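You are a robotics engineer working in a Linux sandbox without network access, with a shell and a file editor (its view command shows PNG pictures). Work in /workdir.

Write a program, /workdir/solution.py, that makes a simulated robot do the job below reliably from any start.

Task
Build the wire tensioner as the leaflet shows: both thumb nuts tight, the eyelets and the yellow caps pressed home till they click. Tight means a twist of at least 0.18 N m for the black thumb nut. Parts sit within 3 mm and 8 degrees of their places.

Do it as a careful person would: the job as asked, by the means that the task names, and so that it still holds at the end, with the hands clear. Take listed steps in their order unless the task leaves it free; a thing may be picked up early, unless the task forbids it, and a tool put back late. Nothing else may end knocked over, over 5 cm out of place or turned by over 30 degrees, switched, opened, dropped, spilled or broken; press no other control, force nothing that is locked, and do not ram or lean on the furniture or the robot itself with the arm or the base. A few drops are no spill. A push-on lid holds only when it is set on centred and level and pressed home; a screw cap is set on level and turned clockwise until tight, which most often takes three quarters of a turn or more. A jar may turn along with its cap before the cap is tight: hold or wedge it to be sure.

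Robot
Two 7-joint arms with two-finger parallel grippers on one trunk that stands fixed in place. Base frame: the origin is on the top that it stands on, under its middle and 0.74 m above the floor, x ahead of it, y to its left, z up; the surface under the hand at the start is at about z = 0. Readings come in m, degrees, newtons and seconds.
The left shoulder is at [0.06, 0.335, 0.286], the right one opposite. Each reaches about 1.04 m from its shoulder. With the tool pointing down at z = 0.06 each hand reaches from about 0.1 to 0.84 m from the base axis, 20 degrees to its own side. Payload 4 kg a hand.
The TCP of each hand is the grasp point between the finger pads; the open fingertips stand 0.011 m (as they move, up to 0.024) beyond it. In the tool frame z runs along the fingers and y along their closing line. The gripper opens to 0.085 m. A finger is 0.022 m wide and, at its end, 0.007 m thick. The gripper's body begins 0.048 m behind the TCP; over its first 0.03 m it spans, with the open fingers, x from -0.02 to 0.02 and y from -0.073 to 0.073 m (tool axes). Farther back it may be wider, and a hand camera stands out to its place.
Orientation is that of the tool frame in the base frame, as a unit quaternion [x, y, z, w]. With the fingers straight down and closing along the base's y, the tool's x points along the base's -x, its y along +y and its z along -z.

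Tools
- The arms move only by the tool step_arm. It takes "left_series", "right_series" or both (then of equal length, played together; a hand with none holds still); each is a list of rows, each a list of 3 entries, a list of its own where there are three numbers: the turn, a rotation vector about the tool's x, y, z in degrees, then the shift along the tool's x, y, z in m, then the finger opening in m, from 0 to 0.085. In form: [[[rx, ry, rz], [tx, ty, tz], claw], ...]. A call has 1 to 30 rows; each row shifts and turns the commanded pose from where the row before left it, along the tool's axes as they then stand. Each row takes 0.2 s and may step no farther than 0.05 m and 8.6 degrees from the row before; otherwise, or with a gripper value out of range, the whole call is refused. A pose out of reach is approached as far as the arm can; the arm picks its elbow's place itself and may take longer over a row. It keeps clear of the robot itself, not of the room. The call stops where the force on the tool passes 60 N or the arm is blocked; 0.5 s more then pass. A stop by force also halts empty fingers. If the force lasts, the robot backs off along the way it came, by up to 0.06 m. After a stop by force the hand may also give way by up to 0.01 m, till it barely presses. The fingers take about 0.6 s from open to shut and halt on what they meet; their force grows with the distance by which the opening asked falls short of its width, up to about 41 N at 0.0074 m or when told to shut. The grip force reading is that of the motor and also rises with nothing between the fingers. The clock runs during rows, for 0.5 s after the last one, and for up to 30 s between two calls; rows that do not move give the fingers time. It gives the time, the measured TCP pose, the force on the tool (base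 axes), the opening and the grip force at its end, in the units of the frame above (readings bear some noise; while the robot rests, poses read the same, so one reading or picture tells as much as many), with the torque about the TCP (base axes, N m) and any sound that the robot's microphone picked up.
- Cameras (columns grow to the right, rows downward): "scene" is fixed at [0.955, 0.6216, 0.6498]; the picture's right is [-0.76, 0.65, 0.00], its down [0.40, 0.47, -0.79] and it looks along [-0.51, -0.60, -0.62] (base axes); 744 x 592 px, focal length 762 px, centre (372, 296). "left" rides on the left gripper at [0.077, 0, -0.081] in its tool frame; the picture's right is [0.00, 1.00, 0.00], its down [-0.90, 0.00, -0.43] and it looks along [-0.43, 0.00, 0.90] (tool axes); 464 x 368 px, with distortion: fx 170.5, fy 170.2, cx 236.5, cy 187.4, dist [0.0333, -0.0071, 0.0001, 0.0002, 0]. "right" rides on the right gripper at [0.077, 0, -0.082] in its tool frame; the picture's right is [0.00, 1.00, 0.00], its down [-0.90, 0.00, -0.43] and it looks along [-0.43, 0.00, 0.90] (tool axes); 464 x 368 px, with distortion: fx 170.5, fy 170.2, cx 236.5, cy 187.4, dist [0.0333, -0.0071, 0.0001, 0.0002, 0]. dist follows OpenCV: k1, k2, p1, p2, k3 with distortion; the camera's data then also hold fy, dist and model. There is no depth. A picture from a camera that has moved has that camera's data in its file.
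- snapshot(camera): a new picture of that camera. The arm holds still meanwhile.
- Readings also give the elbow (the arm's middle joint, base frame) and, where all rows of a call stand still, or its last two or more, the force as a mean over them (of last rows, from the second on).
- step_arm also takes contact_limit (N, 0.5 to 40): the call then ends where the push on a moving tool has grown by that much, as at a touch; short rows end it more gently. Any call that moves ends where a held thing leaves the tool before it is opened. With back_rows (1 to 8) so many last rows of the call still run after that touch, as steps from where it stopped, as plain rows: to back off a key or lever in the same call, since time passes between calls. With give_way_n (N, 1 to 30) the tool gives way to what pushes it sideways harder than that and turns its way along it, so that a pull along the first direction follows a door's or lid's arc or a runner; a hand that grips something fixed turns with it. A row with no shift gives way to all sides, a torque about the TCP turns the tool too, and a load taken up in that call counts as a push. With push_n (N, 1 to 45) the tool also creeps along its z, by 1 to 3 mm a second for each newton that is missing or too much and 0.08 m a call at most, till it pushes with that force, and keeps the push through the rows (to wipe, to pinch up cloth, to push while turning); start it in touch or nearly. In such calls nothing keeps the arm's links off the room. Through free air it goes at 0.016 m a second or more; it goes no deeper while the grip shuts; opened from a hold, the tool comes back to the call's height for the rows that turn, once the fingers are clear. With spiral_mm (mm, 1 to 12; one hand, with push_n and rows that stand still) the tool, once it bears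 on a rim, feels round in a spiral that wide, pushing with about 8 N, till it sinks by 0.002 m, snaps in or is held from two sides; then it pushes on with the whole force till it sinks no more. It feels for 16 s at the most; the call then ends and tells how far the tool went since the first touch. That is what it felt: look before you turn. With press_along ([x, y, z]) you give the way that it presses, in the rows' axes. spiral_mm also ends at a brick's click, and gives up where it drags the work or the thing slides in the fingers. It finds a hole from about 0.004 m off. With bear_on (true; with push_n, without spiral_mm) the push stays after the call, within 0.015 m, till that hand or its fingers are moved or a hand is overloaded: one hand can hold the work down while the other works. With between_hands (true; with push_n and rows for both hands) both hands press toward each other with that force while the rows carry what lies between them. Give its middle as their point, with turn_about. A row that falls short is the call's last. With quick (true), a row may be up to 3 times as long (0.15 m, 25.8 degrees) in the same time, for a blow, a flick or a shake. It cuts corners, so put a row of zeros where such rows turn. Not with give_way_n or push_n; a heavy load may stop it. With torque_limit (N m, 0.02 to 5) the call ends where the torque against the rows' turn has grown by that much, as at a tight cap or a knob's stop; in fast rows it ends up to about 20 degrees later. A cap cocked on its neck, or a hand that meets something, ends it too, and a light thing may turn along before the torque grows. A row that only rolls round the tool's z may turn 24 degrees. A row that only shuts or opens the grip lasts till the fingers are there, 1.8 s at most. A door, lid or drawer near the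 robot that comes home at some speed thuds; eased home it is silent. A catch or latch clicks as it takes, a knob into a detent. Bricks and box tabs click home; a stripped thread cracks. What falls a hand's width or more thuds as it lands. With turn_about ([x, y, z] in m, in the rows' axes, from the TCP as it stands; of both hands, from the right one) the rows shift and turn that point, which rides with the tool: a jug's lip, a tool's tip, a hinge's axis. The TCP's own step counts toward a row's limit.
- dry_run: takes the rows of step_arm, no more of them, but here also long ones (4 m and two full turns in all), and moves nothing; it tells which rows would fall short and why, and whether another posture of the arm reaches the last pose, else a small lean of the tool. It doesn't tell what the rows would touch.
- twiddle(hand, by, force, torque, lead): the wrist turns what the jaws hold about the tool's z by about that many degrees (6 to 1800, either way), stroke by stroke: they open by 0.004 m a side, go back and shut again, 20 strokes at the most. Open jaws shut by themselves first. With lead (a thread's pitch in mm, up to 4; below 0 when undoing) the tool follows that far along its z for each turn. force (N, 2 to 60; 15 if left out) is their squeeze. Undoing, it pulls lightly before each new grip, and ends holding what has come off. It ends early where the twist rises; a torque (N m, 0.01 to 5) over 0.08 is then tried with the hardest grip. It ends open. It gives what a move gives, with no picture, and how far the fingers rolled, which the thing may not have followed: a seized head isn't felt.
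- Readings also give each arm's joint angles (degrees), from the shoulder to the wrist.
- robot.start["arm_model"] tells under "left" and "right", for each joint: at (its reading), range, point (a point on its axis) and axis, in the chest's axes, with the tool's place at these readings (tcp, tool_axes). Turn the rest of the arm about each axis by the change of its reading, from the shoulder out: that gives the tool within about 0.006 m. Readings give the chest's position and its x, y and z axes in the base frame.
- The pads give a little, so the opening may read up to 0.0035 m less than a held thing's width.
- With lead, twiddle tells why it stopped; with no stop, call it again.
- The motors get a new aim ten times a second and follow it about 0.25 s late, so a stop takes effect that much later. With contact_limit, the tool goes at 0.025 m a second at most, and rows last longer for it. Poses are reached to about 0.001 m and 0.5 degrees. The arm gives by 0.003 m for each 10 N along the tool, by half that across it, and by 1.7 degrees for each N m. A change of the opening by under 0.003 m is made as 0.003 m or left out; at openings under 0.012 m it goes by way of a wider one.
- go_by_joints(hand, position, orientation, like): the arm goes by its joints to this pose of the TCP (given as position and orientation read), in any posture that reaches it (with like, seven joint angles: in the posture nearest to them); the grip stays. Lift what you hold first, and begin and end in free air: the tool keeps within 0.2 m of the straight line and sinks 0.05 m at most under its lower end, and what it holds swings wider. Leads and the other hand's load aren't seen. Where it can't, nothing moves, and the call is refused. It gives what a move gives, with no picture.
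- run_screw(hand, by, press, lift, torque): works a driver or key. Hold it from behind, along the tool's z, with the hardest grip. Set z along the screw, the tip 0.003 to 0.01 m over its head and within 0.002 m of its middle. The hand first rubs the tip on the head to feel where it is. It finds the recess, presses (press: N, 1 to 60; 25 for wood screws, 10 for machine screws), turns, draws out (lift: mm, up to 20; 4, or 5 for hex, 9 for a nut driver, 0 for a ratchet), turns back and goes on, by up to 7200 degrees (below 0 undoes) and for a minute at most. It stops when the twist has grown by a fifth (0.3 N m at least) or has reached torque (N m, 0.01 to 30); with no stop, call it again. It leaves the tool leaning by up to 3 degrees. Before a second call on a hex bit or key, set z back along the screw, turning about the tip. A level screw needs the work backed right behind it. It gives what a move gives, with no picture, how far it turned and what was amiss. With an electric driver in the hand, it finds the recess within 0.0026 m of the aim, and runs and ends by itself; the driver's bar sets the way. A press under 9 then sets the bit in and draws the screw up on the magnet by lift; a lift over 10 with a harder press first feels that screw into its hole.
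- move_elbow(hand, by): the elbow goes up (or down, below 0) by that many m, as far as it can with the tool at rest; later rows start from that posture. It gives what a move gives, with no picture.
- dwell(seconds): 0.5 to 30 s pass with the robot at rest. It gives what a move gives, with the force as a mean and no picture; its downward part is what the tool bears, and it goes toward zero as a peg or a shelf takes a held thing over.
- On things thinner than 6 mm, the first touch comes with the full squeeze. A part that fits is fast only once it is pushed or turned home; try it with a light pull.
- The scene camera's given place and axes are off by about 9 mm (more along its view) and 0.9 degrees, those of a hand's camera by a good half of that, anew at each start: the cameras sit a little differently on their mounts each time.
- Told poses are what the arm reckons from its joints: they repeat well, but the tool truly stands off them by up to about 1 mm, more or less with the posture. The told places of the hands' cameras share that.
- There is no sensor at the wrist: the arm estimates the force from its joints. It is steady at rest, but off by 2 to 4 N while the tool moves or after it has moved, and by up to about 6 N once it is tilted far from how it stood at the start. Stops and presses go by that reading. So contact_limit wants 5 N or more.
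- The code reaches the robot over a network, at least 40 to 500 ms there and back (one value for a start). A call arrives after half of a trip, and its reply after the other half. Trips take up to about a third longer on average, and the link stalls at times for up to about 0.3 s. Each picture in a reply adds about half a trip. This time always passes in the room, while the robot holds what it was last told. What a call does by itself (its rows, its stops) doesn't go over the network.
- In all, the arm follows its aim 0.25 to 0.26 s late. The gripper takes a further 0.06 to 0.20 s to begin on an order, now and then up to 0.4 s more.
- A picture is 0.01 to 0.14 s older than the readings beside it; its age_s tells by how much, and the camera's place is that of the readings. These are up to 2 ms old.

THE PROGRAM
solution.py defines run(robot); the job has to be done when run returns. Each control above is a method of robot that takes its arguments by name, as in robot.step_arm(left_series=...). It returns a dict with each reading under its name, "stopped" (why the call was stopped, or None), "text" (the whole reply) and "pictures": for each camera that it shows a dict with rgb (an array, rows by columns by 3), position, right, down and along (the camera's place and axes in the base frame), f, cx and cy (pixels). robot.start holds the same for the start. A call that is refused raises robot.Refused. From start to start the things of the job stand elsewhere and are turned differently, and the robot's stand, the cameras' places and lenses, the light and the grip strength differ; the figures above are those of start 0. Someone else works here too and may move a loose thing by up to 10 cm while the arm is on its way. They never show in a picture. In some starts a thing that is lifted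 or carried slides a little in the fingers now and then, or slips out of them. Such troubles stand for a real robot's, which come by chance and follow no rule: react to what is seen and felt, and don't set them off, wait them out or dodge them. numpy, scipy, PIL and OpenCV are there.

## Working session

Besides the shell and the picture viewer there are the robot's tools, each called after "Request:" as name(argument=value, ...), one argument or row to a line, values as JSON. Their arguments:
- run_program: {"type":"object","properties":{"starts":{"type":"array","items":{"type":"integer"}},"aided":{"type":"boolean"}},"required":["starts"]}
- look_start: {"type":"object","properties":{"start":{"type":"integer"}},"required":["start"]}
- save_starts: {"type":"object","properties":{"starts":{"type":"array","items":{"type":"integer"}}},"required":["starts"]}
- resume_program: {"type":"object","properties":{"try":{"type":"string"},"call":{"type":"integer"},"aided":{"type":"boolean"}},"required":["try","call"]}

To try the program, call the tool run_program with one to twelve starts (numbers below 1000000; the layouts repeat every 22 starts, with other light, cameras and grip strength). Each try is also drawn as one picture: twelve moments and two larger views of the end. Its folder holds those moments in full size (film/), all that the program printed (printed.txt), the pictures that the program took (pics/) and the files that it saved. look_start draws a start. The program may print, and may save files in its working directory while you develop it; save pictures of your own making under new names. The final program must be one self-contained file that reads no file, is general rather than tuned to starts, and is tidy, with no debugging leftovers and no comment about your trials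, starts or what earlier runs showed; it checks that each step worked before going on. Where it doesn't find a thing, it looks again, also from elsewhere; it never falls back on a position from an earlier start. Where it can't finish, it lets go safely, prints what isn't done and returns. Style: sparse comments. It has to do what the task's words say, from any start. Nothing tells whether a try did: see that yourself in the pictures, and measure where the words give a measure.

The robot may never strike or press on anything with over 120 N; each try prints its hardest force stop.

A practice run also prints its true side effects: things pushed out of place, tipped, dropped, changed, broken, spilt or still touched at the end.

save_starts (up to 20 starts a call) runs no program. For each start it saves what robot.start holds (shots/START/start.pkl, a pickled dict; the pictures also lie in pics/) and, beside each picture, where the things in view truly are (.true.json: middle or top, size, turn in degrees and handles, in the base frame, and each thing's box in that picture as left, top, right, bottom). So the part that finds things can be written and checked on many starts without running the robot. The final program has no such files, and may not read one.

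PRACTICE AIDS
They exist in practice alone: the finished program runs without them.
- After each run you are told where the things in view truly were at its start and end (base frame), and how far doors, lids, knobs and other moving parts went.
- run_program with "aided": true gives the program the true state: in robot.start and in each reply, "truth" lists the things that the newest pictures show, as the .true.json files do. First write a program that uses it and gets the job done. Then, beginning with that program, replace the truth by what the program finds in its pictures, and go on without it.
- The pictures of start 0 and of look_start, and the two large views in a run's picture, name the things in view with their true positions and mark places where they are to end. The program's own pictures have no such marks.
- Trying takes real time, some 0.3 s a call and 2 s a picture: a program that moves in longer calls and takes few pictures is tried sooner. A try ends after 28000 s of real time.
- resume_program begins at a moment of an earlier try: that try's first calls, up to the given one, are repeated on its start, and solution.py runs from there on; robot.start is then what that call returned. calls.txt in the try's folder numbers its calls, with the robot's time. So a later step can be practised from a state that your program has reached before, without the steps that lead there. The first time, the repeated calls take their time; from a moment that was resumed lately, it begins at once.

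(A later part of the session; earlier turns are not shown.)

Request:
run_program(
  starts=[221,222,223,224,225,226,227,228,229,230,232,233],
)

```text
start 221: the program ran to its end; ended at 1169 s after 715 calls; force stops 0; side effects: none; picture: runs/056_start221/film.png
truly, at the start (base frame, m): tensioner plate middle [0.295, 0.1, 0.029], turned -90.0 degrees; steel pressure disc middle [0.435, 0.176, 0.004], turned -158.0 degrees; white wiper pad middle [0.121, 0.131, 0.005], turned 15.0 degrees; white wiper pad middle [0.489, 0.397, 0.005], turned -39.0 degrees; steel pressure disc middle [0.091, 0.203, 0.004], turned 168.0 degrees; tension wheel middle [0.217, 0.344, 0.008], turned -173.0 degrees; orange dancer arm middle [0.231, -0.269, 0.016], turned 177.0 degrees; pink guide pulley middle [0.444, -0.285, 0.006], turned -130.0 degrees; pink guide pulley middle [0.465, -0.145, 0.006], turned 60.0 degrees; black thumb nut middle [0.327, 0.299, 0.008], turned -24.0 degrees; black thumb nut middle [0.403, 0.316, 0.008], turned 42.0 degrees; yellow retaining cap middle [0.276, -0.116, 0.007], turned 60.0 degrees; yellow retaining cap middle [0.495, 0.092, 0.007], turned -30.0 degrees; red wire eyelet middle [0.45, 0.195, 0.012], turned 45.0 degrees; red wire eyelet middle [0.426, -0.214, 0.007], turned 58.0 degrees; leaflet middle [0.635, 0.179, 0.133], turned -91.0 degrees
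truly, at the end (base frame, m): tensioner plate middle [0.295, 0.1, 0.029], turned -90.0 degrees; steel pressure disc middle [0.26, 0.175, 0.018], turned -143.0 degrees; white wiper pad middle [0.26, 0.175, 0.027], turned -1.0 degrees; white wiper pad middle [0.26, 0.175, 0.037], turned -60.0 degrees; steel pressure disc middle [0.26, 0.175, 0.046], turned -80.0 degrees; tension wheel middle [0.325, 0.112, 0.022], turned 165.0 degrees; orange dancer arm middle [0.307, 0.014, 0.028], turned -144.0 degrees; pink guide pulley middle [0.271, -0.011, 0.029], turned -83.0 degrees; pink guide pulley middle [0.253, 0.07, 0.02], turned 71.0 degrees; black thumb nut middle [0.26, 0.175, 0.058], turned -118.0 degrees; black thumb nut middle [0.325, 0.112, 0.039], turned 88.0 degrees; yellow retaining cap middle [0.271, -0.011, 0.042], turned -25.0 degrees; yellow retaining cap middle [0.253, 0.07, 0.033], turned -14.0 degrees; yellow retaining cap middle [0.34, 0.038, 0.029], turned -146.0 degrees; red wire eyelet middle [0.345, -0.032, 0.023], turned -90.0 degrees; red wire eyelet middle [0.26, 0.232, 0.023], turned -90.0 degrees
the eyelet does not look as it should
the eyelet is not where it was
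the disc slipped out of the fingers
the disc is not where it was
the disc slipped out of the fingers
the wheel slipped out of the fingers
the tensioner is built

start 222: the program ran to its end; ended at 963 s after 530 calls; force stops 0; side effects: none; picture: runs/056_start222/film.png
truly, at the start (base frame, m): tensioner plate middle [0.55, -0.055, 0.029], turned 0.0 degrees; steel pressure disc middle [0.362, -0.029, 0.004], turned 167.0 degrees; white wiper pad middle [0.333, -0.107, 0.005], turned -15.0 degrees; white wiper pad middle [0.478, -0.179, 0.005], turned -100.0 degrees; steel pressure disc middle [0.475, -0.291, 0.004], turned -44.0 degrees; tension wheel middle [0.49, 0.145, 0.008], turned -153.0 degrees; orange dancer arm middle [0.735, 0.139, 0.016], turned 96.0 degrees; pink guide pulley middle [0.632, 0.173, 0.006], turned -111.0 degrees; pink guide pulley middle [0.831, 0.04, 0.006], turned -118.0 degrees; black thumb nut middle [0.314, 0.029, 0.008], turned 7.0 degrees; black thumb nut middle [0.259, 0.019, 0.008], turned 64.0 degrees; yellow retaining cap middle [0.601, -0.199, 0.007], turned 5.0 degrees; yellow retaining cap middle [0.534, 0.074, 0.007], turned 60.0 degrees; yellow retaining cap middle [0.756, -0.213, 0.007], turned 156.0 degrees; red wire eyelet middle [0.69, -0.19, 0.007], turned -171.0 degrees; red wire eyelet middle [0.786, -0.07, 0.007], turned -25.0 degrees
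truly, at the end (base frame, m): tensioner plate middle [0.549, -0.055, 0.029], turned 0.0 degrees; steel pressure disc middle [0.474, -0.09, 0.018], turned 151.0 degrees; white wiper pad middle [0.474, -0.089, 0.037], turned 0.0 degrees; white wiper pad middle [0.474, -0.09, 0.027], turned -93.0 degrees; steel pressure disc middle [0.474, -0.089, 0.046], turned -16.0 degrees; tension wheel middle [0.538, -0.024, 0.022], turned -154.0 degrees; orange dancer arm middle [0.634, -0.044, 0.028], turned -57.0 degrees; pink guide pulley middle [0.579, -0.097, 0.02], turned -141.0 degrees; pink guide pulley middle [0.657, -0.08, 0.029], turned -147.0 degrees; black thumb nut middle [0.474, -0.09, 0.058], turned -47.0 degrees; black thumb nut middle [0.537, -0.025, 0.039], turned 33.0 degrees; yellow retaining cap middle [0.611, -0.01, 0.029], turned 18.0 degrees; yellow retaining cap middle [0.579, -0.097, 0.033], turned 45.0 degrees; yellow retaining cap middle [0.657, -0.081, 0.042], turned 162.0 degrees; red wire eyelet middle [0.681, -0.005, 0.023], turned 180.0 degrees; red wire eyelet middle [0.417, -0.089, 0.023], turned -1.0 degrees
the tensioner is built

start 223: the program ran to its end; ended at 1000 s after 608 calls; force stops 0; side effects: none; picture: runs/056_start223/film.png
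truly, at the start (base frame, m): tensioner plate middle [0.295, 0.0, 0.029], turned -90.0 degrees; steel pressure disc middle [0.319, 0.24, 0.004], turned -68.0 degrees; white wiper pad middle [0.404, 0.215, 0.005], turned -62.0 degrees; white wiper pad middle [0.491, -0.019, 0.005], turned -174.0 degrees; steel pressure disc middle [0.256, 0.255, 0.004], turned 64.0 degrees; tension wheel middle [0.463, 0.14, 0.008], turned -2.0 degrees; orange dancer arm middle [0.18, -0.301, 0.016], turned 99.0 degrees; pink guide pulley middle [0.419, -0.011, 0.006], turned -104.0 degrees; pink guide pulley middle [0.345, -0.321, 0.006], turned -124.0 degrees; black thumb nut middle [0.139, -0.004, 0.008], turned -46.0 degrees; black thumb nut middle [0.157, 0.1, 0.008], turned 95.0 degrees; yellow retaining cap middle [0.368, -0.246, 0.007], turned -169.0 degrees; yellow retaining cap middle [0.396, -0.128, 0.007], turned -68.0 degrees; yellow retaining cap middle [0.269, -0.301, 0.007], turned -122.0 degrees; red wire eyelet middle [0.42, 0.062, 0.007], turned 99.0 degrees; red wire eyelet middle [0.519, -0.241, 0.007], turned 160.0 degrees
truly, at the end (base frame, m): tensioner plate middle [0.295, 0.0, 0.029], turned -90.0 degrees; steel pressure disc middle [0.26, 0.074, 0.018], turned -51.0 degrees; white wiper pad middle [0.261, 0.075, 0.027], turned -59.0 degrees; white wiper pad middle [0.26, 0.075, 0.037], turned -148.0 degrees; steel pressure disc middle [0.26, 0.075, 0.046], turned 46.0 degrees; tension wheel middle [0.325, 0.011, 0.022], turned -1.0 degrees; orange dancer arm middle [0.306, -0.085, 0.028], turned -147.0 degrees; pink guide pulley middle [0.269, -0.108, 0.029], turned -178.0 degrees; black thumb nut middle [0.325, 0.012, 0.039], turned -76.0 degrees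; black thumb nut middle [0.26, 0.075, 0.058], turned 48.0 degrees; yellow retaining cap middle [0.269, -0.108, 0.042], turned -140.0 degrees; yellow retaining cap middle [0.34, -0.062, 0.029], turned -108.0 degrees; red wire eyelet middle [0.26, 0.132, 0.023], turned -90.0 degrees; red wire eyelet middle [0.345, -0.132, 0.023], turned 90.0 degrees
the fingers missed the nut
the lever needs another grip
the tensioner is built

start 224: the program ran to its end; ended at 2341 s after 1535 calls; force stops 0; side effects: none; picture: runs/056_start224/film.png
truly, at the start (base frame, m): tensioner plate middle [0.295, 0.0, 0.029], turned -90.0 degrees; steel pressure disc middle [0.418, 0.365, 0.004], turned -22.0 degrees; white wiper pad middle [0.163, 0.308, 0.005], turned 61.0 degrees; white wiper pad middle [0.26, 0.324, 0.005], turned 103.0 degrees; steel pressure disc middle [0.189, 0.206, 0.004], turned -160.0 degrees; tension wheel middle [0.513, 0.15, 0.008], turned 14.0 degrees; orange dancer arm middle [0.11, 0.028, 0.016], turned -121.0 degrees; pink guide pulley middle [0.121, -0.157, 0.006], turned 2.0 degrees; pink guide pulley middle [0.465, 0.012, 0.006], turned -53.0 degrees; black thumb nut middle [0.166, 0.145, 0.008], turned -29.0 degrees; black thumb nut middle [0.366, -0.218, 0.008], turned -117.0 degrees; yellow retaining cap middle [0.136, -0.287, 0.007], turned 33.0 degrees; yellow retaining cap middle [0.281, -0.306, 0.007], turned -97.0 degrees; yellow retaining cap middle [0.401, -0.268, 0.007], turned -138.0 degrees; red wire eyelet middle [0.178, 0.078, 0.007], turned 102.0 degrees; red wire eyelet middle [0.437, -0.191, 0.007], turned 174.0 degrees
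truly, at the end (base frame, m): tensioner plate middle [0.296, 0.001, 0.029], turned -90.0 degrees; steel pressure disc middle [0.261, 0.075, 0.046], turned 69.0 degrees; tension wheel middle [0.326, 0.013, 0.022], turned 15.0 degrees; orange dancer arm middle [0.307, -0.085, 0.028], turned -146.0 degrees; pink guide pulley middle [0.254, -0.029, 0.02], turned -32.0 degrees; pink guide pulley middle [0.271, -0.109, 0.029], turned 161.0 degrees; black thumb nut middle [0.261, 0.076, 0.058], turned -82.0 degrees; black thumb nut middle [0.326, 0.013, 0.039], turned -97.0 degrees; yellow retaining cap middle [0.271, -0.109, 0.042], turned 68.0 degrees; yellow retaining cap middle [0.254, -0.029, 0.033], turned -83.0 degrees; yellow retaining cap middle [0.341, -0.061, 0.029], turned -136.0 degrees; red wire eyelet middle [0.261, 0.133, 0.024], turned 90.0 degrees; red wire eyelet middle [0.346, -0.131, 0.023], turned 91.0 degrees
the pulley is not where it was
the pulley is not where it was
found no pulley that can be taken and fitted
the pulley is not where it was
the pulley is not where it was
found no pulley that can be taken and fitted
the fingers missed the pulley
the pulley is not where it was
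the pulley needs another grip
the pulley is not where it was
found no pulley that can be taken and fitted
the fingers missed the pulley
found no pulley that can be taken and fitted
the pulley is not where it was
found no pulley that can be taken and fitted
found no pulley that can be taken and fitted
the pulley is not where it was
the pulley is not where it was
found no pulley that can be taken and fitted
the tensioner is built

start 225: the program ran to its end; ended at 1039 s after 635 calls; force stops 0; side effects: none; picture: runs/056_start225/film.png
truly, at the start (base frame, m): tensioner plate middle [0.295, -0.1, 0.029], turned -90.0 degrees; steel pressure disc middle [0.425, 0.05, 0.004], turned 163.0 degrees; white wiper pad middle [0.275, 0.296, 0.005], turned 77.0 degrees; white wiper pad middle [0.109, 0.083, 0.005], turned -76.0 degrees; steel pressure disc middle [0.515, -0.133, 0.004], turned 145.0 degrees; tension wheel middle [0.345, 0.15, 0.008], turned -141.0 degrees; orange dancer arm middle [0.194, -0.337, 0.016], turned -107.0 degrees; pink guide pulley middle [0.428, -0.037, 0.006], turned 173.0 degrees; pink guide pulley middle [0.407, -0.296, 0.006], turned -35.0 degrees; black thumb nut middle [0.172, -0.036, 0.008], turned 17.0 degrees; black thumb nut middle [0.44, 0.181, 0.008], turned -163.0 degrees; yellow retaining cap middle [0.493, -0.357, 0.007], turned -21.0 degrees; yellow retaining cap middle [0.136, -0.153, 0.007], turned 81.0 degrees; yellow retaining cap middle [0.521, -0.228, 0.007], turned -27.0 degrees; red wire eyelet middle [0.513, 0.006, 0.007], turned 15.0 degrees; red wire eyelet middle [0.157, -0.112, 0.007], turned -1.0 degrees
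truly, at the end (base frame, m): tensioner plate middle [0.296, -0.1, 0.029], turned -90.0 degrees; steel pressure disc middle [0.261, -0.025, 0.046], turned 178.0 degrees; white wiper pad middle [0.261, -0.025, 0.027], turned 62.0 degrees; white wiper pad middle [0.261, -0.024, 0.037], turned -91.0 degrees; steel pressure disc middle [0.261, -0.025, 0.018], turned 132.0 degrees; tension wheel middle [0.326, -0.087, 0.022], turned -155.0 degrees; orange dancer arm middle [0.308, -0.184, 0.028], turned -146.0 degrees; pink guide pulley middle [0.255, -0.129, 0.02], turned 158.0 degrees; pink guide pulley middle [0.271, -0.209, 0.029], turned -149.0 degrees; black thumb nut middle [0.326, -0.087, 0.039], turned 34.0 degrees; black thumb nut middle [0.261, -0.025, 0.058], turned 169.0 degrees; yellow retaining cap middle [0.272, -0.209, 0.042], turned 13.0 degrees; yellow retaining cap middle [0.254, -0.13, 0.033], turned 97.0 degrees; yellow retaining cap middle [0.342, -0.161, 0.029], turned -86.0 degrees; red wire eyelet middle [0.261, 0.032, 0.023], turned 90.0 degrees; red wire eyelet middle [0.347, -0.231, 0.023], turned -89.0 degrees
the fingers missed the pad
no clear way for the left arm
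no clear way for the left arm
no clear way for the left arm
the tensioner is built

start 226: the program ran to its end; ended at 1002 s after 590 calls; force stops 0; side effects: none; picture: runs/056_start226/film.png
truly, at the start (base frame, m): tensioner plate middle [0.3, -0.022, 0.029], turned -102.0 degrees; steel pressure disc middle [0.353, 0.288, 0.004], turned 14.0 degrees; white wiper pad middle [0.155, 0.131, 0.005], turned -37.0 degrees; white wiper pad middle [0.291, 0.347, 0.005], turned 96.0 degrees; steel pressure disc middle [0.478, 0.233, 0.004], turned -176.0 degrees; tension wheel middle [0.402, 0.37, 0.008], turned -169.0 degrees; orange dancer arm middle [0.208, -0.289, 0.016], turned -156.0 degrees; pink guide pulley middle [0.148, -0.043, 0.006], turned 102.0 degrees; pink guide pulley middle [0.463, -0.147, 0.006], turned 170.0 degrees; black thumb nut middle [0.529, 0.22, 0.008], turned 90.0 degrees; black thumb nut middle [0.282, 0.254, 0.008], turned 96.0 degrees; yellow retaining cap middle [0.497, 0.019, 0.007], turned -119.0 degrees; yellow retaining cap middle [0.529, -0.019, 0.007], turned -32.0 degrees; yellow retaining cap middle [0.347, -0.314, 0.007], turned -81.0 degrees; red wire eyelet middle [0.464, -0.229, 0.007], turned -56.0 degrees; red wire eyelet middle [0.505, -0.091, 0.007], turned 20.0 degrees
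truly, at the end (base frame, m): tensioner plate middle [0.299, -0.023, 0.029], turned -102.0 degrees; white wiper pad middle [0.28, 0.057, 0.027], turned -39.0 degrees; white wiper pad middle [0.28, 0.057, 0.037], turned 145.0 degrees; steel pressure disc middle [0.28, 0.057, 0.046], turned -142.0 degrees; tension wheel middle [0.331, -0.017, 0.022], turned -105.0 degrees; orange dancer arm middle [0.292, -0.109, 0.028], turned -158.0 degrees; pink guide pulley middle [0.252, -0.125, 0.029], turned 33.0 degrees; pink guide pulley middle [0.252, -0.044, 0.02], turned 159.0 degrees; black thumb nut middle [0.331, -0.017, 0.039], turned -176.0 degrees; black thumb nut middle [0.28, 0.057, 0.058], turned 31.0 degrees; yellow retaining cap middle [0.331, -0.093, 0.029], turned -146.0 degrees; yellow retaining cap middle [0.252, -0.044, 0.033], turned -43.0 degrees; yellow retaining cap middle [0.252, -0.125, 0.042], turned -87.0 degrees; red wire eyelet middle [0.322, -0.162, 0.023], turned 79.0 degrees; red wire eyelet middle [0.292, 0.113, 0.023], turned 79.0 degrees
the fingers missed the eyelet
the eyelet is not where it was
the lever needs another grip
the tensioner is built

start 227: the program ran to its end; ended at 1077 s after 663 calls; force stops 0; side effects: none; picture: runs/056_start227/film.png
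truly, at the start (base frame, m): tensioner plate middle [0.445, 0.216, 0.029], turned -45.0 degrees; steel pressure disc middle [0.565, -0.029, 0.004], turned 16.0 degrees; white wiper pad middle [0.721, 0.115, 0.005], turned 51.0 degrees; white wiper pad middle [0.725, -0.02, 0.005], turned 63.0 degrees; steel pressure disc middle [0.799, 0.205, 0.004], turned 28.0 degrees; tension wheel middle [0.266, -0.155, 0.008], turned 72.0 degrees; orange dancer arm middle [0.161, 0.032, 0.016], turned -65.0 degrees; pink guide pulley middle [0.428, -0.003, 0.006], turned 134.0 degrees; pink guide pulley middle [0.17, -0.077, 0.006], turned -30.0 degrees; black thumb nut middle [0.651, 0.045, 0.008], turned 32.0 degrees; black thumb nut middle [0.556, -0.118, 0.008], turned 116.0 degrees; yellow retaining cap middle [0.091, 0.005, 0.007], turned 21.0 degrees; yellow retaining cap middle [0.22, -0.009, 0.007], turned -145.0 degrees; yellow retaining cap middle [0.404, -0.133, 0.007], turned 50.0 degrees; red wire eyelet middle [0.494, -0.117, 0.007], turned -4.0 degrees; red wire eyelet middle [0.505, -0.061, 0.007], turned 17.0 degrees
truly, at the end (base frame, m): tensioner plate middle [0.444, 0.216, 0.029], turned -45.0 degrees; steel pressure disc middle [0.366, 0.244, 0.018], turned 45.0 degrees; white wiper pad middle [0.367, 0.244, 0.037], turned -166.0 degrees; white wiper pad middle [0.366, 0.245, 0.027], turned -134.0 degrees; steel pressure disc middle [0.367, 0.244, 0.046], turned -63.0 degrees; tension wheel middle [0.458, 0.245, 0.022], turned 118.0 degrees; orange dancer arm middle [0.511, 0.163, 0.028], turned -102.0 degrees; pink guide pulley middle [0.436, 0.164, 0.02], turned 149.0 degrees; pink guide pulley middle [0.502, 0.121, 0.029], turned -44.0 degrees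; black thumb nut middle [0.457, 0.245, 0.039], turned 63.0 degrees; black thumb nut middle [0.367, 0.244, 0.058], turned 24.0 degrees; yellow retaining cap middle [0.502, 0.121, 0.042], turned 85.0 degrees; yellow retaining cap middle [0.52, 0.203, 0.029], turned -99.0 degrees; yellow retaining cap middle [0.436, 0.165, 0.033], turned 110.0 degrees; red wire eyelet middle [0.573, 0.157, 0.023], turned -46.0 degrees; red wire eyelet middle [0.327, 0.285, 0.023], turned -46.0 degrees
the fingers missed the eyelet
the tensioner is built

start 228: the program ran to its end; ended at 1121 s after 673 calls; force stops 0; side effects: none; picture: runs/056_start228/film.png
truly, at the start (base frame, m): tensioner plate middle [0.245, 0.15, 0.029], turned -90.0 degrees; steel pressure disc middle [0.036, 0.234, 0.004], turned 176.0 degrees; white wiper pad middle [0.169, 0.376, 0.005], turned -160.0 degrees; white wiper pad middle [0.301, 0.425, 0.005], turned 149.0 degrees; steel pressure disc middle [0.372, 0.184, 0.004], turned -166.0 degrees; tension wheel middle [0.381, 0.453, 0.008], turned 48.0 degrees; orange dancer arm middle [0.288, -0.104, 0.016], turned 123.0 degrees; pink guide pulley middle [0.279, -0.241, 0.006], turned 148.0 degrees; pink guide pulley middle [0.058, -0.085, 0.006], turned -3.0 degrees; black thumb nut middle [0.493, 0.167, 0.008], turned -84.0 degrees; black thumb nut middle [0.423, -0.056, 0.008], turned -34.0 degrees; yellow retaining cap middle [0.462, 0.114, 0.007], turned 18.0 degrees; yellow retaining cap middle [0.434, 0.176, 0.007], turned -16.0 degrees; yellow retaining cap middle [0.345, 0.136, 0.007], turned -69.0 degrees; red wire eyelet middle [0.079, 0.125, 0.007], turned -114.0 degrees; red wire eyelet middle [0.16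, -0.071, 0.007], turned -120.0 degrees
truly, at the end (base frame, m): tensioner plate middle [0.245, 0.15, 0.029], turned -90.0 degrees; steel pressure disc middle [0.209, 0.225, 0.046], turned -50.0 degrees; white wiper pad middle [0.209, 0.225, 0.027], turned -105.0 degrees; white wiper pad middle [0.21, 0.224, 0.037], turned 180.0 degrees; steel pressure disc middle [0.21, 0.225, 0.018], turned -151.0 degrees; tension wheel middle [0.275, 0.162, 0.022], turned -12.0 degrees; orange dancer arm middle [0.256, 0.064, 0.028], turned -145.0 degrees; pink guide pulley middle [0.203, 0.12, 0.02], turned -136.0 degrees; pink guide pulley middle [0.22, 0.04, 0.029], turned 34.0 degrees; black thumb nut middle [0.21, 0.225, 0.058], turned -174.0 degrees; black thumb nut middle [0.275, 0.162, 0.039], turned -1.0 degrees; yellow retaining cap middle [0.29, 0.088, 0.029], turned 19.0 degrees; yellow retaining cap middle [0.203, 0.12, 0.033], turned 0.0 degrees; red wire eyelet middle [0.295, 0.018, 0.023], turned 90.0 degrees; red wire eyelet middle [0.21, 0.282, 0.023], turned -90.0 degrees
the tensioner is built

start 229: the program ran to its end; ended at 1226 s after 692 calls; force stops 0; side effects: none; picture: runs/056_start229/film.png
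truly, at the start (base frame, m): tensioner plate middle [0.245, 0.1, 0.029], turned -90.0 degrees; steel pressure disc middle [0.178, 0.305, 0.004], turned -104.0 degrees; white wiper pad middle [0.464, 0.16, 0.005], turned -174.0 degrees; white wiper pad middle [0.21, 0.459, 0.005], turned -97.0 degrees; steel pressure disc middle [0.242, 0.335, 0.004], turned 67.0 degrees; tension wheel middle [0.341, 0.337, 0.008], turned -179.0 degrees; orange dancer arm middle [0.107, 0.102, 0.016], turned -105.0 degrees; pink guide pulley middle [0.377, -0.212, 0.006], turned -123.0 degrees; pink guide pulley middle [0.386, 0.086, 0.006], turned -141.0 degrees; black thumb nut middle [0.476, 0.328, 0.008], turned -161.0 degrees; black thumb nut middle [0.477, 0.044, 0.008], turned 159.0 degrees; yellow retaining cap middle [0.405, 0.2, 0.007], turned 146.0 degrees; yellow retaining cap middle [0.25, -0.158, 0.007], turned -49.0 degrees; yellow retaining cap middle [0.129, -0.152, 0.007], turned -78.0 degrees; red wire eyelet middle [0.1, 0.005, 0.007], turned 111.0 degrees; red wire eyelet middle [0.177, -0.11, 0.007], turned -103.0 degrees
truly, at the end (base frame, m): tensioner plate middle [0.245, 0.1, 0.029], turned -90.0 degrees; steel pressure disc middle [0.21, 0.175, 0.046], turned 0.0 degrees; white wiper pad middle [0.21, 0.175, 0.027], turned -152.0 degrees; white wiper pad middle [0.21, 0.175, 0.037], turned -35.0 degrees; steel pressure disc middle [0.21, 0.176, 0.018], turned 65.0 degrees; tension wheel middle [0.275, 0.112, 0.022], turned 76.0 degrees; orange dancer arm middle [0.256, 0.015, 0.028], turned -146.0 degrees; pink guide pulley middle [0.203, 0.07, 0.02], turned -168.0 degrees; pink guide pulley middle [0.22, -0.009, 0.029], turned -169.0 degrees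; black thumb nut middle [0.275, 0.112, 0.039], turned -71.0 degrees; black thumb nut middle [0.21, 0.175, 0.058], turned 146.0 degrees; yellow retaining cap middle [0.203, 0.07, 0.033], turned 161.0 degrees; yellow retaining cap middle [0.29, 0.038, 0.029], turned -22.0 degrees; yellow retaining cap middle [0.22, -0.009, 0.042], turned -75.0 degrees; red wire eyelet middle [0.296, -0.032, 0.024], turned -91.0 degrees; red wire eyelet middle [0.21, 0.232, 0.023], turned -90.0 degrees
the fingers missed the eyelet
the eyelet slipped out of the fingers
the tensioner is built

start 230: the program ran to its end; ended at 1118 s after 594 calls; force stops 0; side effects: none; picture: runs/056_start230/film.png
truly, at the start (base frame, m): tensioner plate middle [0.55, -0.055, 0.029], turned 0.0 degrees; steel pressure disc middle [0.453, -0.268, 0.004], turned -35.0 degrees; white wiper pad middle [0.538, -0.223, 0.005], turned -40.0 degrees; white wiper pad middle [0.447, 0.09, 0.005], turned 156.0 degrees; steel pressure disc middle [0.338, 0.147, 0.004], turned -37.0 degrees; tension wheel middle [0.323, 0.006, 0.008], turned -129.0 degrees; orange dancer arm middle [0.74, -0.232, 0.016], turned -9.0 degrees; pink guide pulley middle [0.574, 0.163, 0.006], turned 2.0 degrees; pink guide pulley middle [0.912, -0.01, 0.006], turned -47.0 degrees; black thumb nut middle [0.644, 0.168, 0.008], turned 9.0 degrees; black thumb nut middle [0.22, 0.022, 0.008], turned 91.0 degrees; yellow retaining cap middle [0.827, 0.117, 0.007], turned 156.0 degrees; yellow retaining cap middle [0.64, -0.199, 0.007], turned -163.0 degrees; yellow retaining cap middle [0.744, 0.106, 0.007], turned -80.0 degrees; red wire eyelet middle [0.551, 0.082, 0.007], turned -111.0 degrees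; red wire eyelet middle [0.748, -0.107, 0.007], turned 83.0 degrees
truly, at the end (base frame, m): tensioner plate middle [0.55, -0.055, 0.029], turned 0.0 degrees; steel pressure disc middle [0.475, -0.091, 0.046], turned -20.0 degrees; white wiper pad middle [0.475, -0.091, 0.037], turned -30.0 degrees; white wiper pad middle [0.474, -0.091, 0.027], turned 147.0 degrees; steel pressure disc middle [0.474, -0.091, 0.018], turned -67.0 degrees; tension wheel middle [0.538, -0.026, 0.022], turned -143.0 degrees; orange dancer arm middle [0.634, -0.046, 0.028], turned -58.0 degrees; pink guide pulley middle [0.58, -0.097, 0.02], turned -28.0 degrees; pink guide pulley middle [0.657, -0.082, 0.029], turned -164.0 degrees; black thumb nut middle [0.475, -0.09, 0.058], turned -56.0 degrees; black thumb nut middle [0.538, -0.025, 0.039], turned 61.0 degrees; yellow retaining cap middle [0.657, -0.083, 0.042], turned 176.0 degrees; yellow retaining cap middle [0.58, -0.098, 0.033], turned -129.0 degrees; yellow retaining cap middle [0.612, -0.011, 0.029], turned 20.0 degrees; red wire eyelet middle [0.682, -0.006, 0.023], turned -180.0 degrees; red wire eyelet middle [0.418, -0.09, 0.023], turned -1.0 degrees
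the fingers missed the eyelet
the tensioner is built

start 232: the program ran to its end; ended at 1358 s after 891 calls; force stops 0; side effects: none; picture: runs/056_start232/film.png
truly, at the start (base frame, m): tensioner plate middle [0.233, 0.058, 0.029], turned 174.0 degrees; steel pressure disc middle [0.01, 0.192, 0.004], turned -118.0 degrees; white wiper pad middle [0.378, 0.262, 0.005], turned 113.0 degrees; steel pressure disc middle [0.307, 0.219, 0.004], turned -102.0 degrees; tension wheel middle [0.292, 0.338, 0.008], turned 32.0 degrees; orange dancer arm middle [0.018, -0.203, 0.016], turned -3.0 degrees; pink guide pulley middle [0.167, -0.137, 0.006], turned -111.0 degrees; pink guide pulley middle [0.415, -0.18, 0.006], turned -59.0 degrees; black thumb nut middle [0.171, 0.327, 0.008], turned -28.0 degrees; black thumb nut middle [0.263, -0.113, 0.008], turned -148.0 degrees; yellow retaining cap middle [0.087, -0.124, 0.007], turned 24.0 degrees; yellow retaining cap middle [0.266, -0.328, 0.007], turned 0.0 degrees; yellow retaining cap middle [0.201, -0.066, 0.007], turned 175.0 degrees; red wire eyelet middle [0.387, -0.359, 0.007], turned 180.0 degrees; red wire eyelet middle [0.447, -0.035, 0.007], turned 171.0 degrees; leaflet middle [0.594, 0.097, 0.133], turned -87.0 degrees
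truly, at the end (base frame, m): tensioner plate middle [0.233, 0.058, 0.029], turned 174.0 degrees; steel pressure disc middle [0.311, 0.085, 0.046], turned 147.0 degrees; white wiper pad middle [0.311, 0.085, 0.037], turned 161.0 degrees; white wiper pad middle [0.311, 0.086, 0.027], turned 113.0 degrees; steel pressure disc middle [0.311, 0.085, 0.018], turned -125.0 degrees; tension wheel middle [0.242, 0.027, 0.022], turned 27.0 degrees; orange dancer arm middle [0.145, 0.054, 0.028], turned 122.0 degrees; pink guide pulley middle [0.122, 0.091, 0.029], turned -34.0 degrees; pink guide pulley middle [0.207, 0.103, 0.02], turned -19.0 degrees; black thumb nut middle [0.311, 0.085, 0.058], turned 6.0 degrees; black thumb nut middle [0.242, 0.027, 0.039], turned -33.0 degrees; yellow retaining cap middle [0.166, 0.019, 0.029], turned 48.0 degrees; yellow retaining cap middle [0.122, 0.091, 0.042], turned 16.0 degrees; red wire eyelet middle [0.367, 0.08, 0.023], turned -5.0 degrees; red wire eyelet middle [0.096, 0.021, 0.023], turned -5.0 degrees
the eyelet slipped out of the fingers
something is in the way of the fingers at the eyelet
the fingers missed the eyelet
the disc has slid in the fingers
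the cap is not where it was
the tensioner is built

start 233: the program ran to its end; ended at 1009 s after 599 calls; force stops 0; side effects: none; picture: runs/056_start233/film.png
truly, at the start (base frame, m): tensioner plate middle [0.295, -0.05, 0.029], turned -90.0 degrees; steel pressure disc middle [0.448, -0.014, 0.004], turned 139.0 degrees; white wiper pad middle [0.296, 0.226, 0.005], turned -11.0 degrees; white wiper pad middle [0.49, 0.202, 0.005], turned 94.0 degrees; steel pressure disc middle [0.304, 0.305, 0.004], turned 35.0 degrees; tension wheel middle [0.383, 0.295, 0.008], turned -105.0 degrees; orange dancer arm middle [0.186, -0.418, 0.016], turned 89.0 degrees; pink guide pulley middle [0.339, -0.318, 0.006], turned -44.0 degrees; pink guide pulley middle [0.044, -0.148, 0.006], turned -153.0 degrees; black thumb nut middle [0.09, 0.126, 0.008], turned -58.0 degrees; black thumb nut middle [0.42, 0.11, 0.008], turned 59.0 degrees; yellow retaining cap middle [0.522, -0.229, 0.007], turned -173.0 degrees; yellow retaining cap middle [0.151, -0.259, 0.007], turned 155.0 degrees; yellow retaining cap middle [0.254, -0.421, 0.007], turned -147.0 degrees; red wire eyelet middle [0.5, -0.297, 0.007], turned -151.0 degrees; red wire eyelet middle [0.15, 0.061, 0.007], turned -32.0 degrees
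truly, at the end (base frame, m): tensioner plate middle [0.295, -0.05, 0.029], turned -90.0 degrees; steel pressure disc middle [0.26, 0.025, 0.046], turned 155.0 degrees; tension wheel middle [0.325, -0.038, 0.022], turned -118.0 degrees; orange dancer arm middle [0.306, -0.134, 0.028], turned -147.0 degrees; pink guide pulley middle [0.253, -0.08, 0.02], turned -45.0 degrees; pink guide pulley middle [0.269, -0.158, 0.029], turned 165.0 degrees; black thumb nut middle [0.325, -0.038, 0.039], turned -97.0 degrees; black thumb nut middle [0.259, 0.025, 0.058], turned 33.0 degrees; yellow retaining cap middle [0.34, -0.112, 0.029], turned 128.0 degrees; yellow retaining cap middle [0.253, -0.08, 0.033], turned 106.0 degrees; yellow retaining cap middle [0.269, -0.158, 0.042], turned 175.0 degrees; red wire eyelet middle [0.346, -0.182, 0.023], turned 91.0 degrees; red wire eyelet middle [0.26, 0.082, 0.023], turned 90.0 degrees
no clear way for the left arm
the tensioner is built
```

```bash
cd /workdir; python postcrop.py 056_start223 .295 0 -90 056_start224 .296 .001 -90 056_start226 .299 -.023 -102 056_start233 .295 -.05 -90; cp m.png m1.png; cat endcrop.py lastpics.py; ls runs/056_start224/pics | wc -l; tail -3 runs/056_start224/calls.txt
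```

```text
import cv2,glob,sys,numpy as np
ims=[]
for r in sys.argv[1:]:
    f=sorted(glob.glob(f'/workdir/runs/{r}/film/*.png'))[-1]; im=cv2.imread(f)
    b,g,rr=[im[...,i].astype(int) for i in range(3)]
    m=((b>g*1.3)&(b>rr*1.8)).astype(np.uint8); m=cv2.morphologyEx(m,cv2.MORPH_OPEN,np.ones((5,5)))
    n,l,st,c=cv2.connectedComponentsWithStats(cv2.dilate(m,np.ones((9,9)))); k=1+st[1:,4].argmax(); x,y,w,h=st[k,:4]
    s=max(w,h)//2+22; cx,cy=x+w//2,y+h//2-8
    crop=cv2.getRectSubPix(im,(2*int(s),2*int(s)),(float(cx),float(cy))); crop=cv2.resize(crop,(480,480),interpolation=cv2.INTER_CUBIC)
    cv2.putText(crop,r,(4,18),0,.6,(0,255,255),2); ims.append(crop)
while len(ims)%3: ims.append(ims[0]*0)
cv2.imwrite('/workdir/m.png',np.vstack([np.hstack(ims[i:i+3]) for i in range(0,len(ims),3)]))
import sys, glob, cv2, numpy as np, os
ims=[]
for r in sys.argv[1:]:
    fs=sorted(glob.glob(f'/workdir/runs/{r}/pics/*.png'), key=lambda f:int(os.path.basename(f).split('_')[0]))
    im=cv2.imread(fs[-1]); im=cv2.resize(im,None,fx=1.4,fy=1.4,interpolation=cv2.INTER_CUBIC); cv2.putText(im,r,(4,18),0,.6,(0,255,255),2); ims.append(im)
while len(ims)%3: ims.append(ims[0]*0)
cv2.imwrite('/workdir/m.png',np.vstack([np.hstack(ims[i:i+3]) for i in range(0,len(ims),3)]))
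692
1533 2334.6 s step_arm
1534 2334.8 s dry_run
1535 2340.6 s step_arm
```

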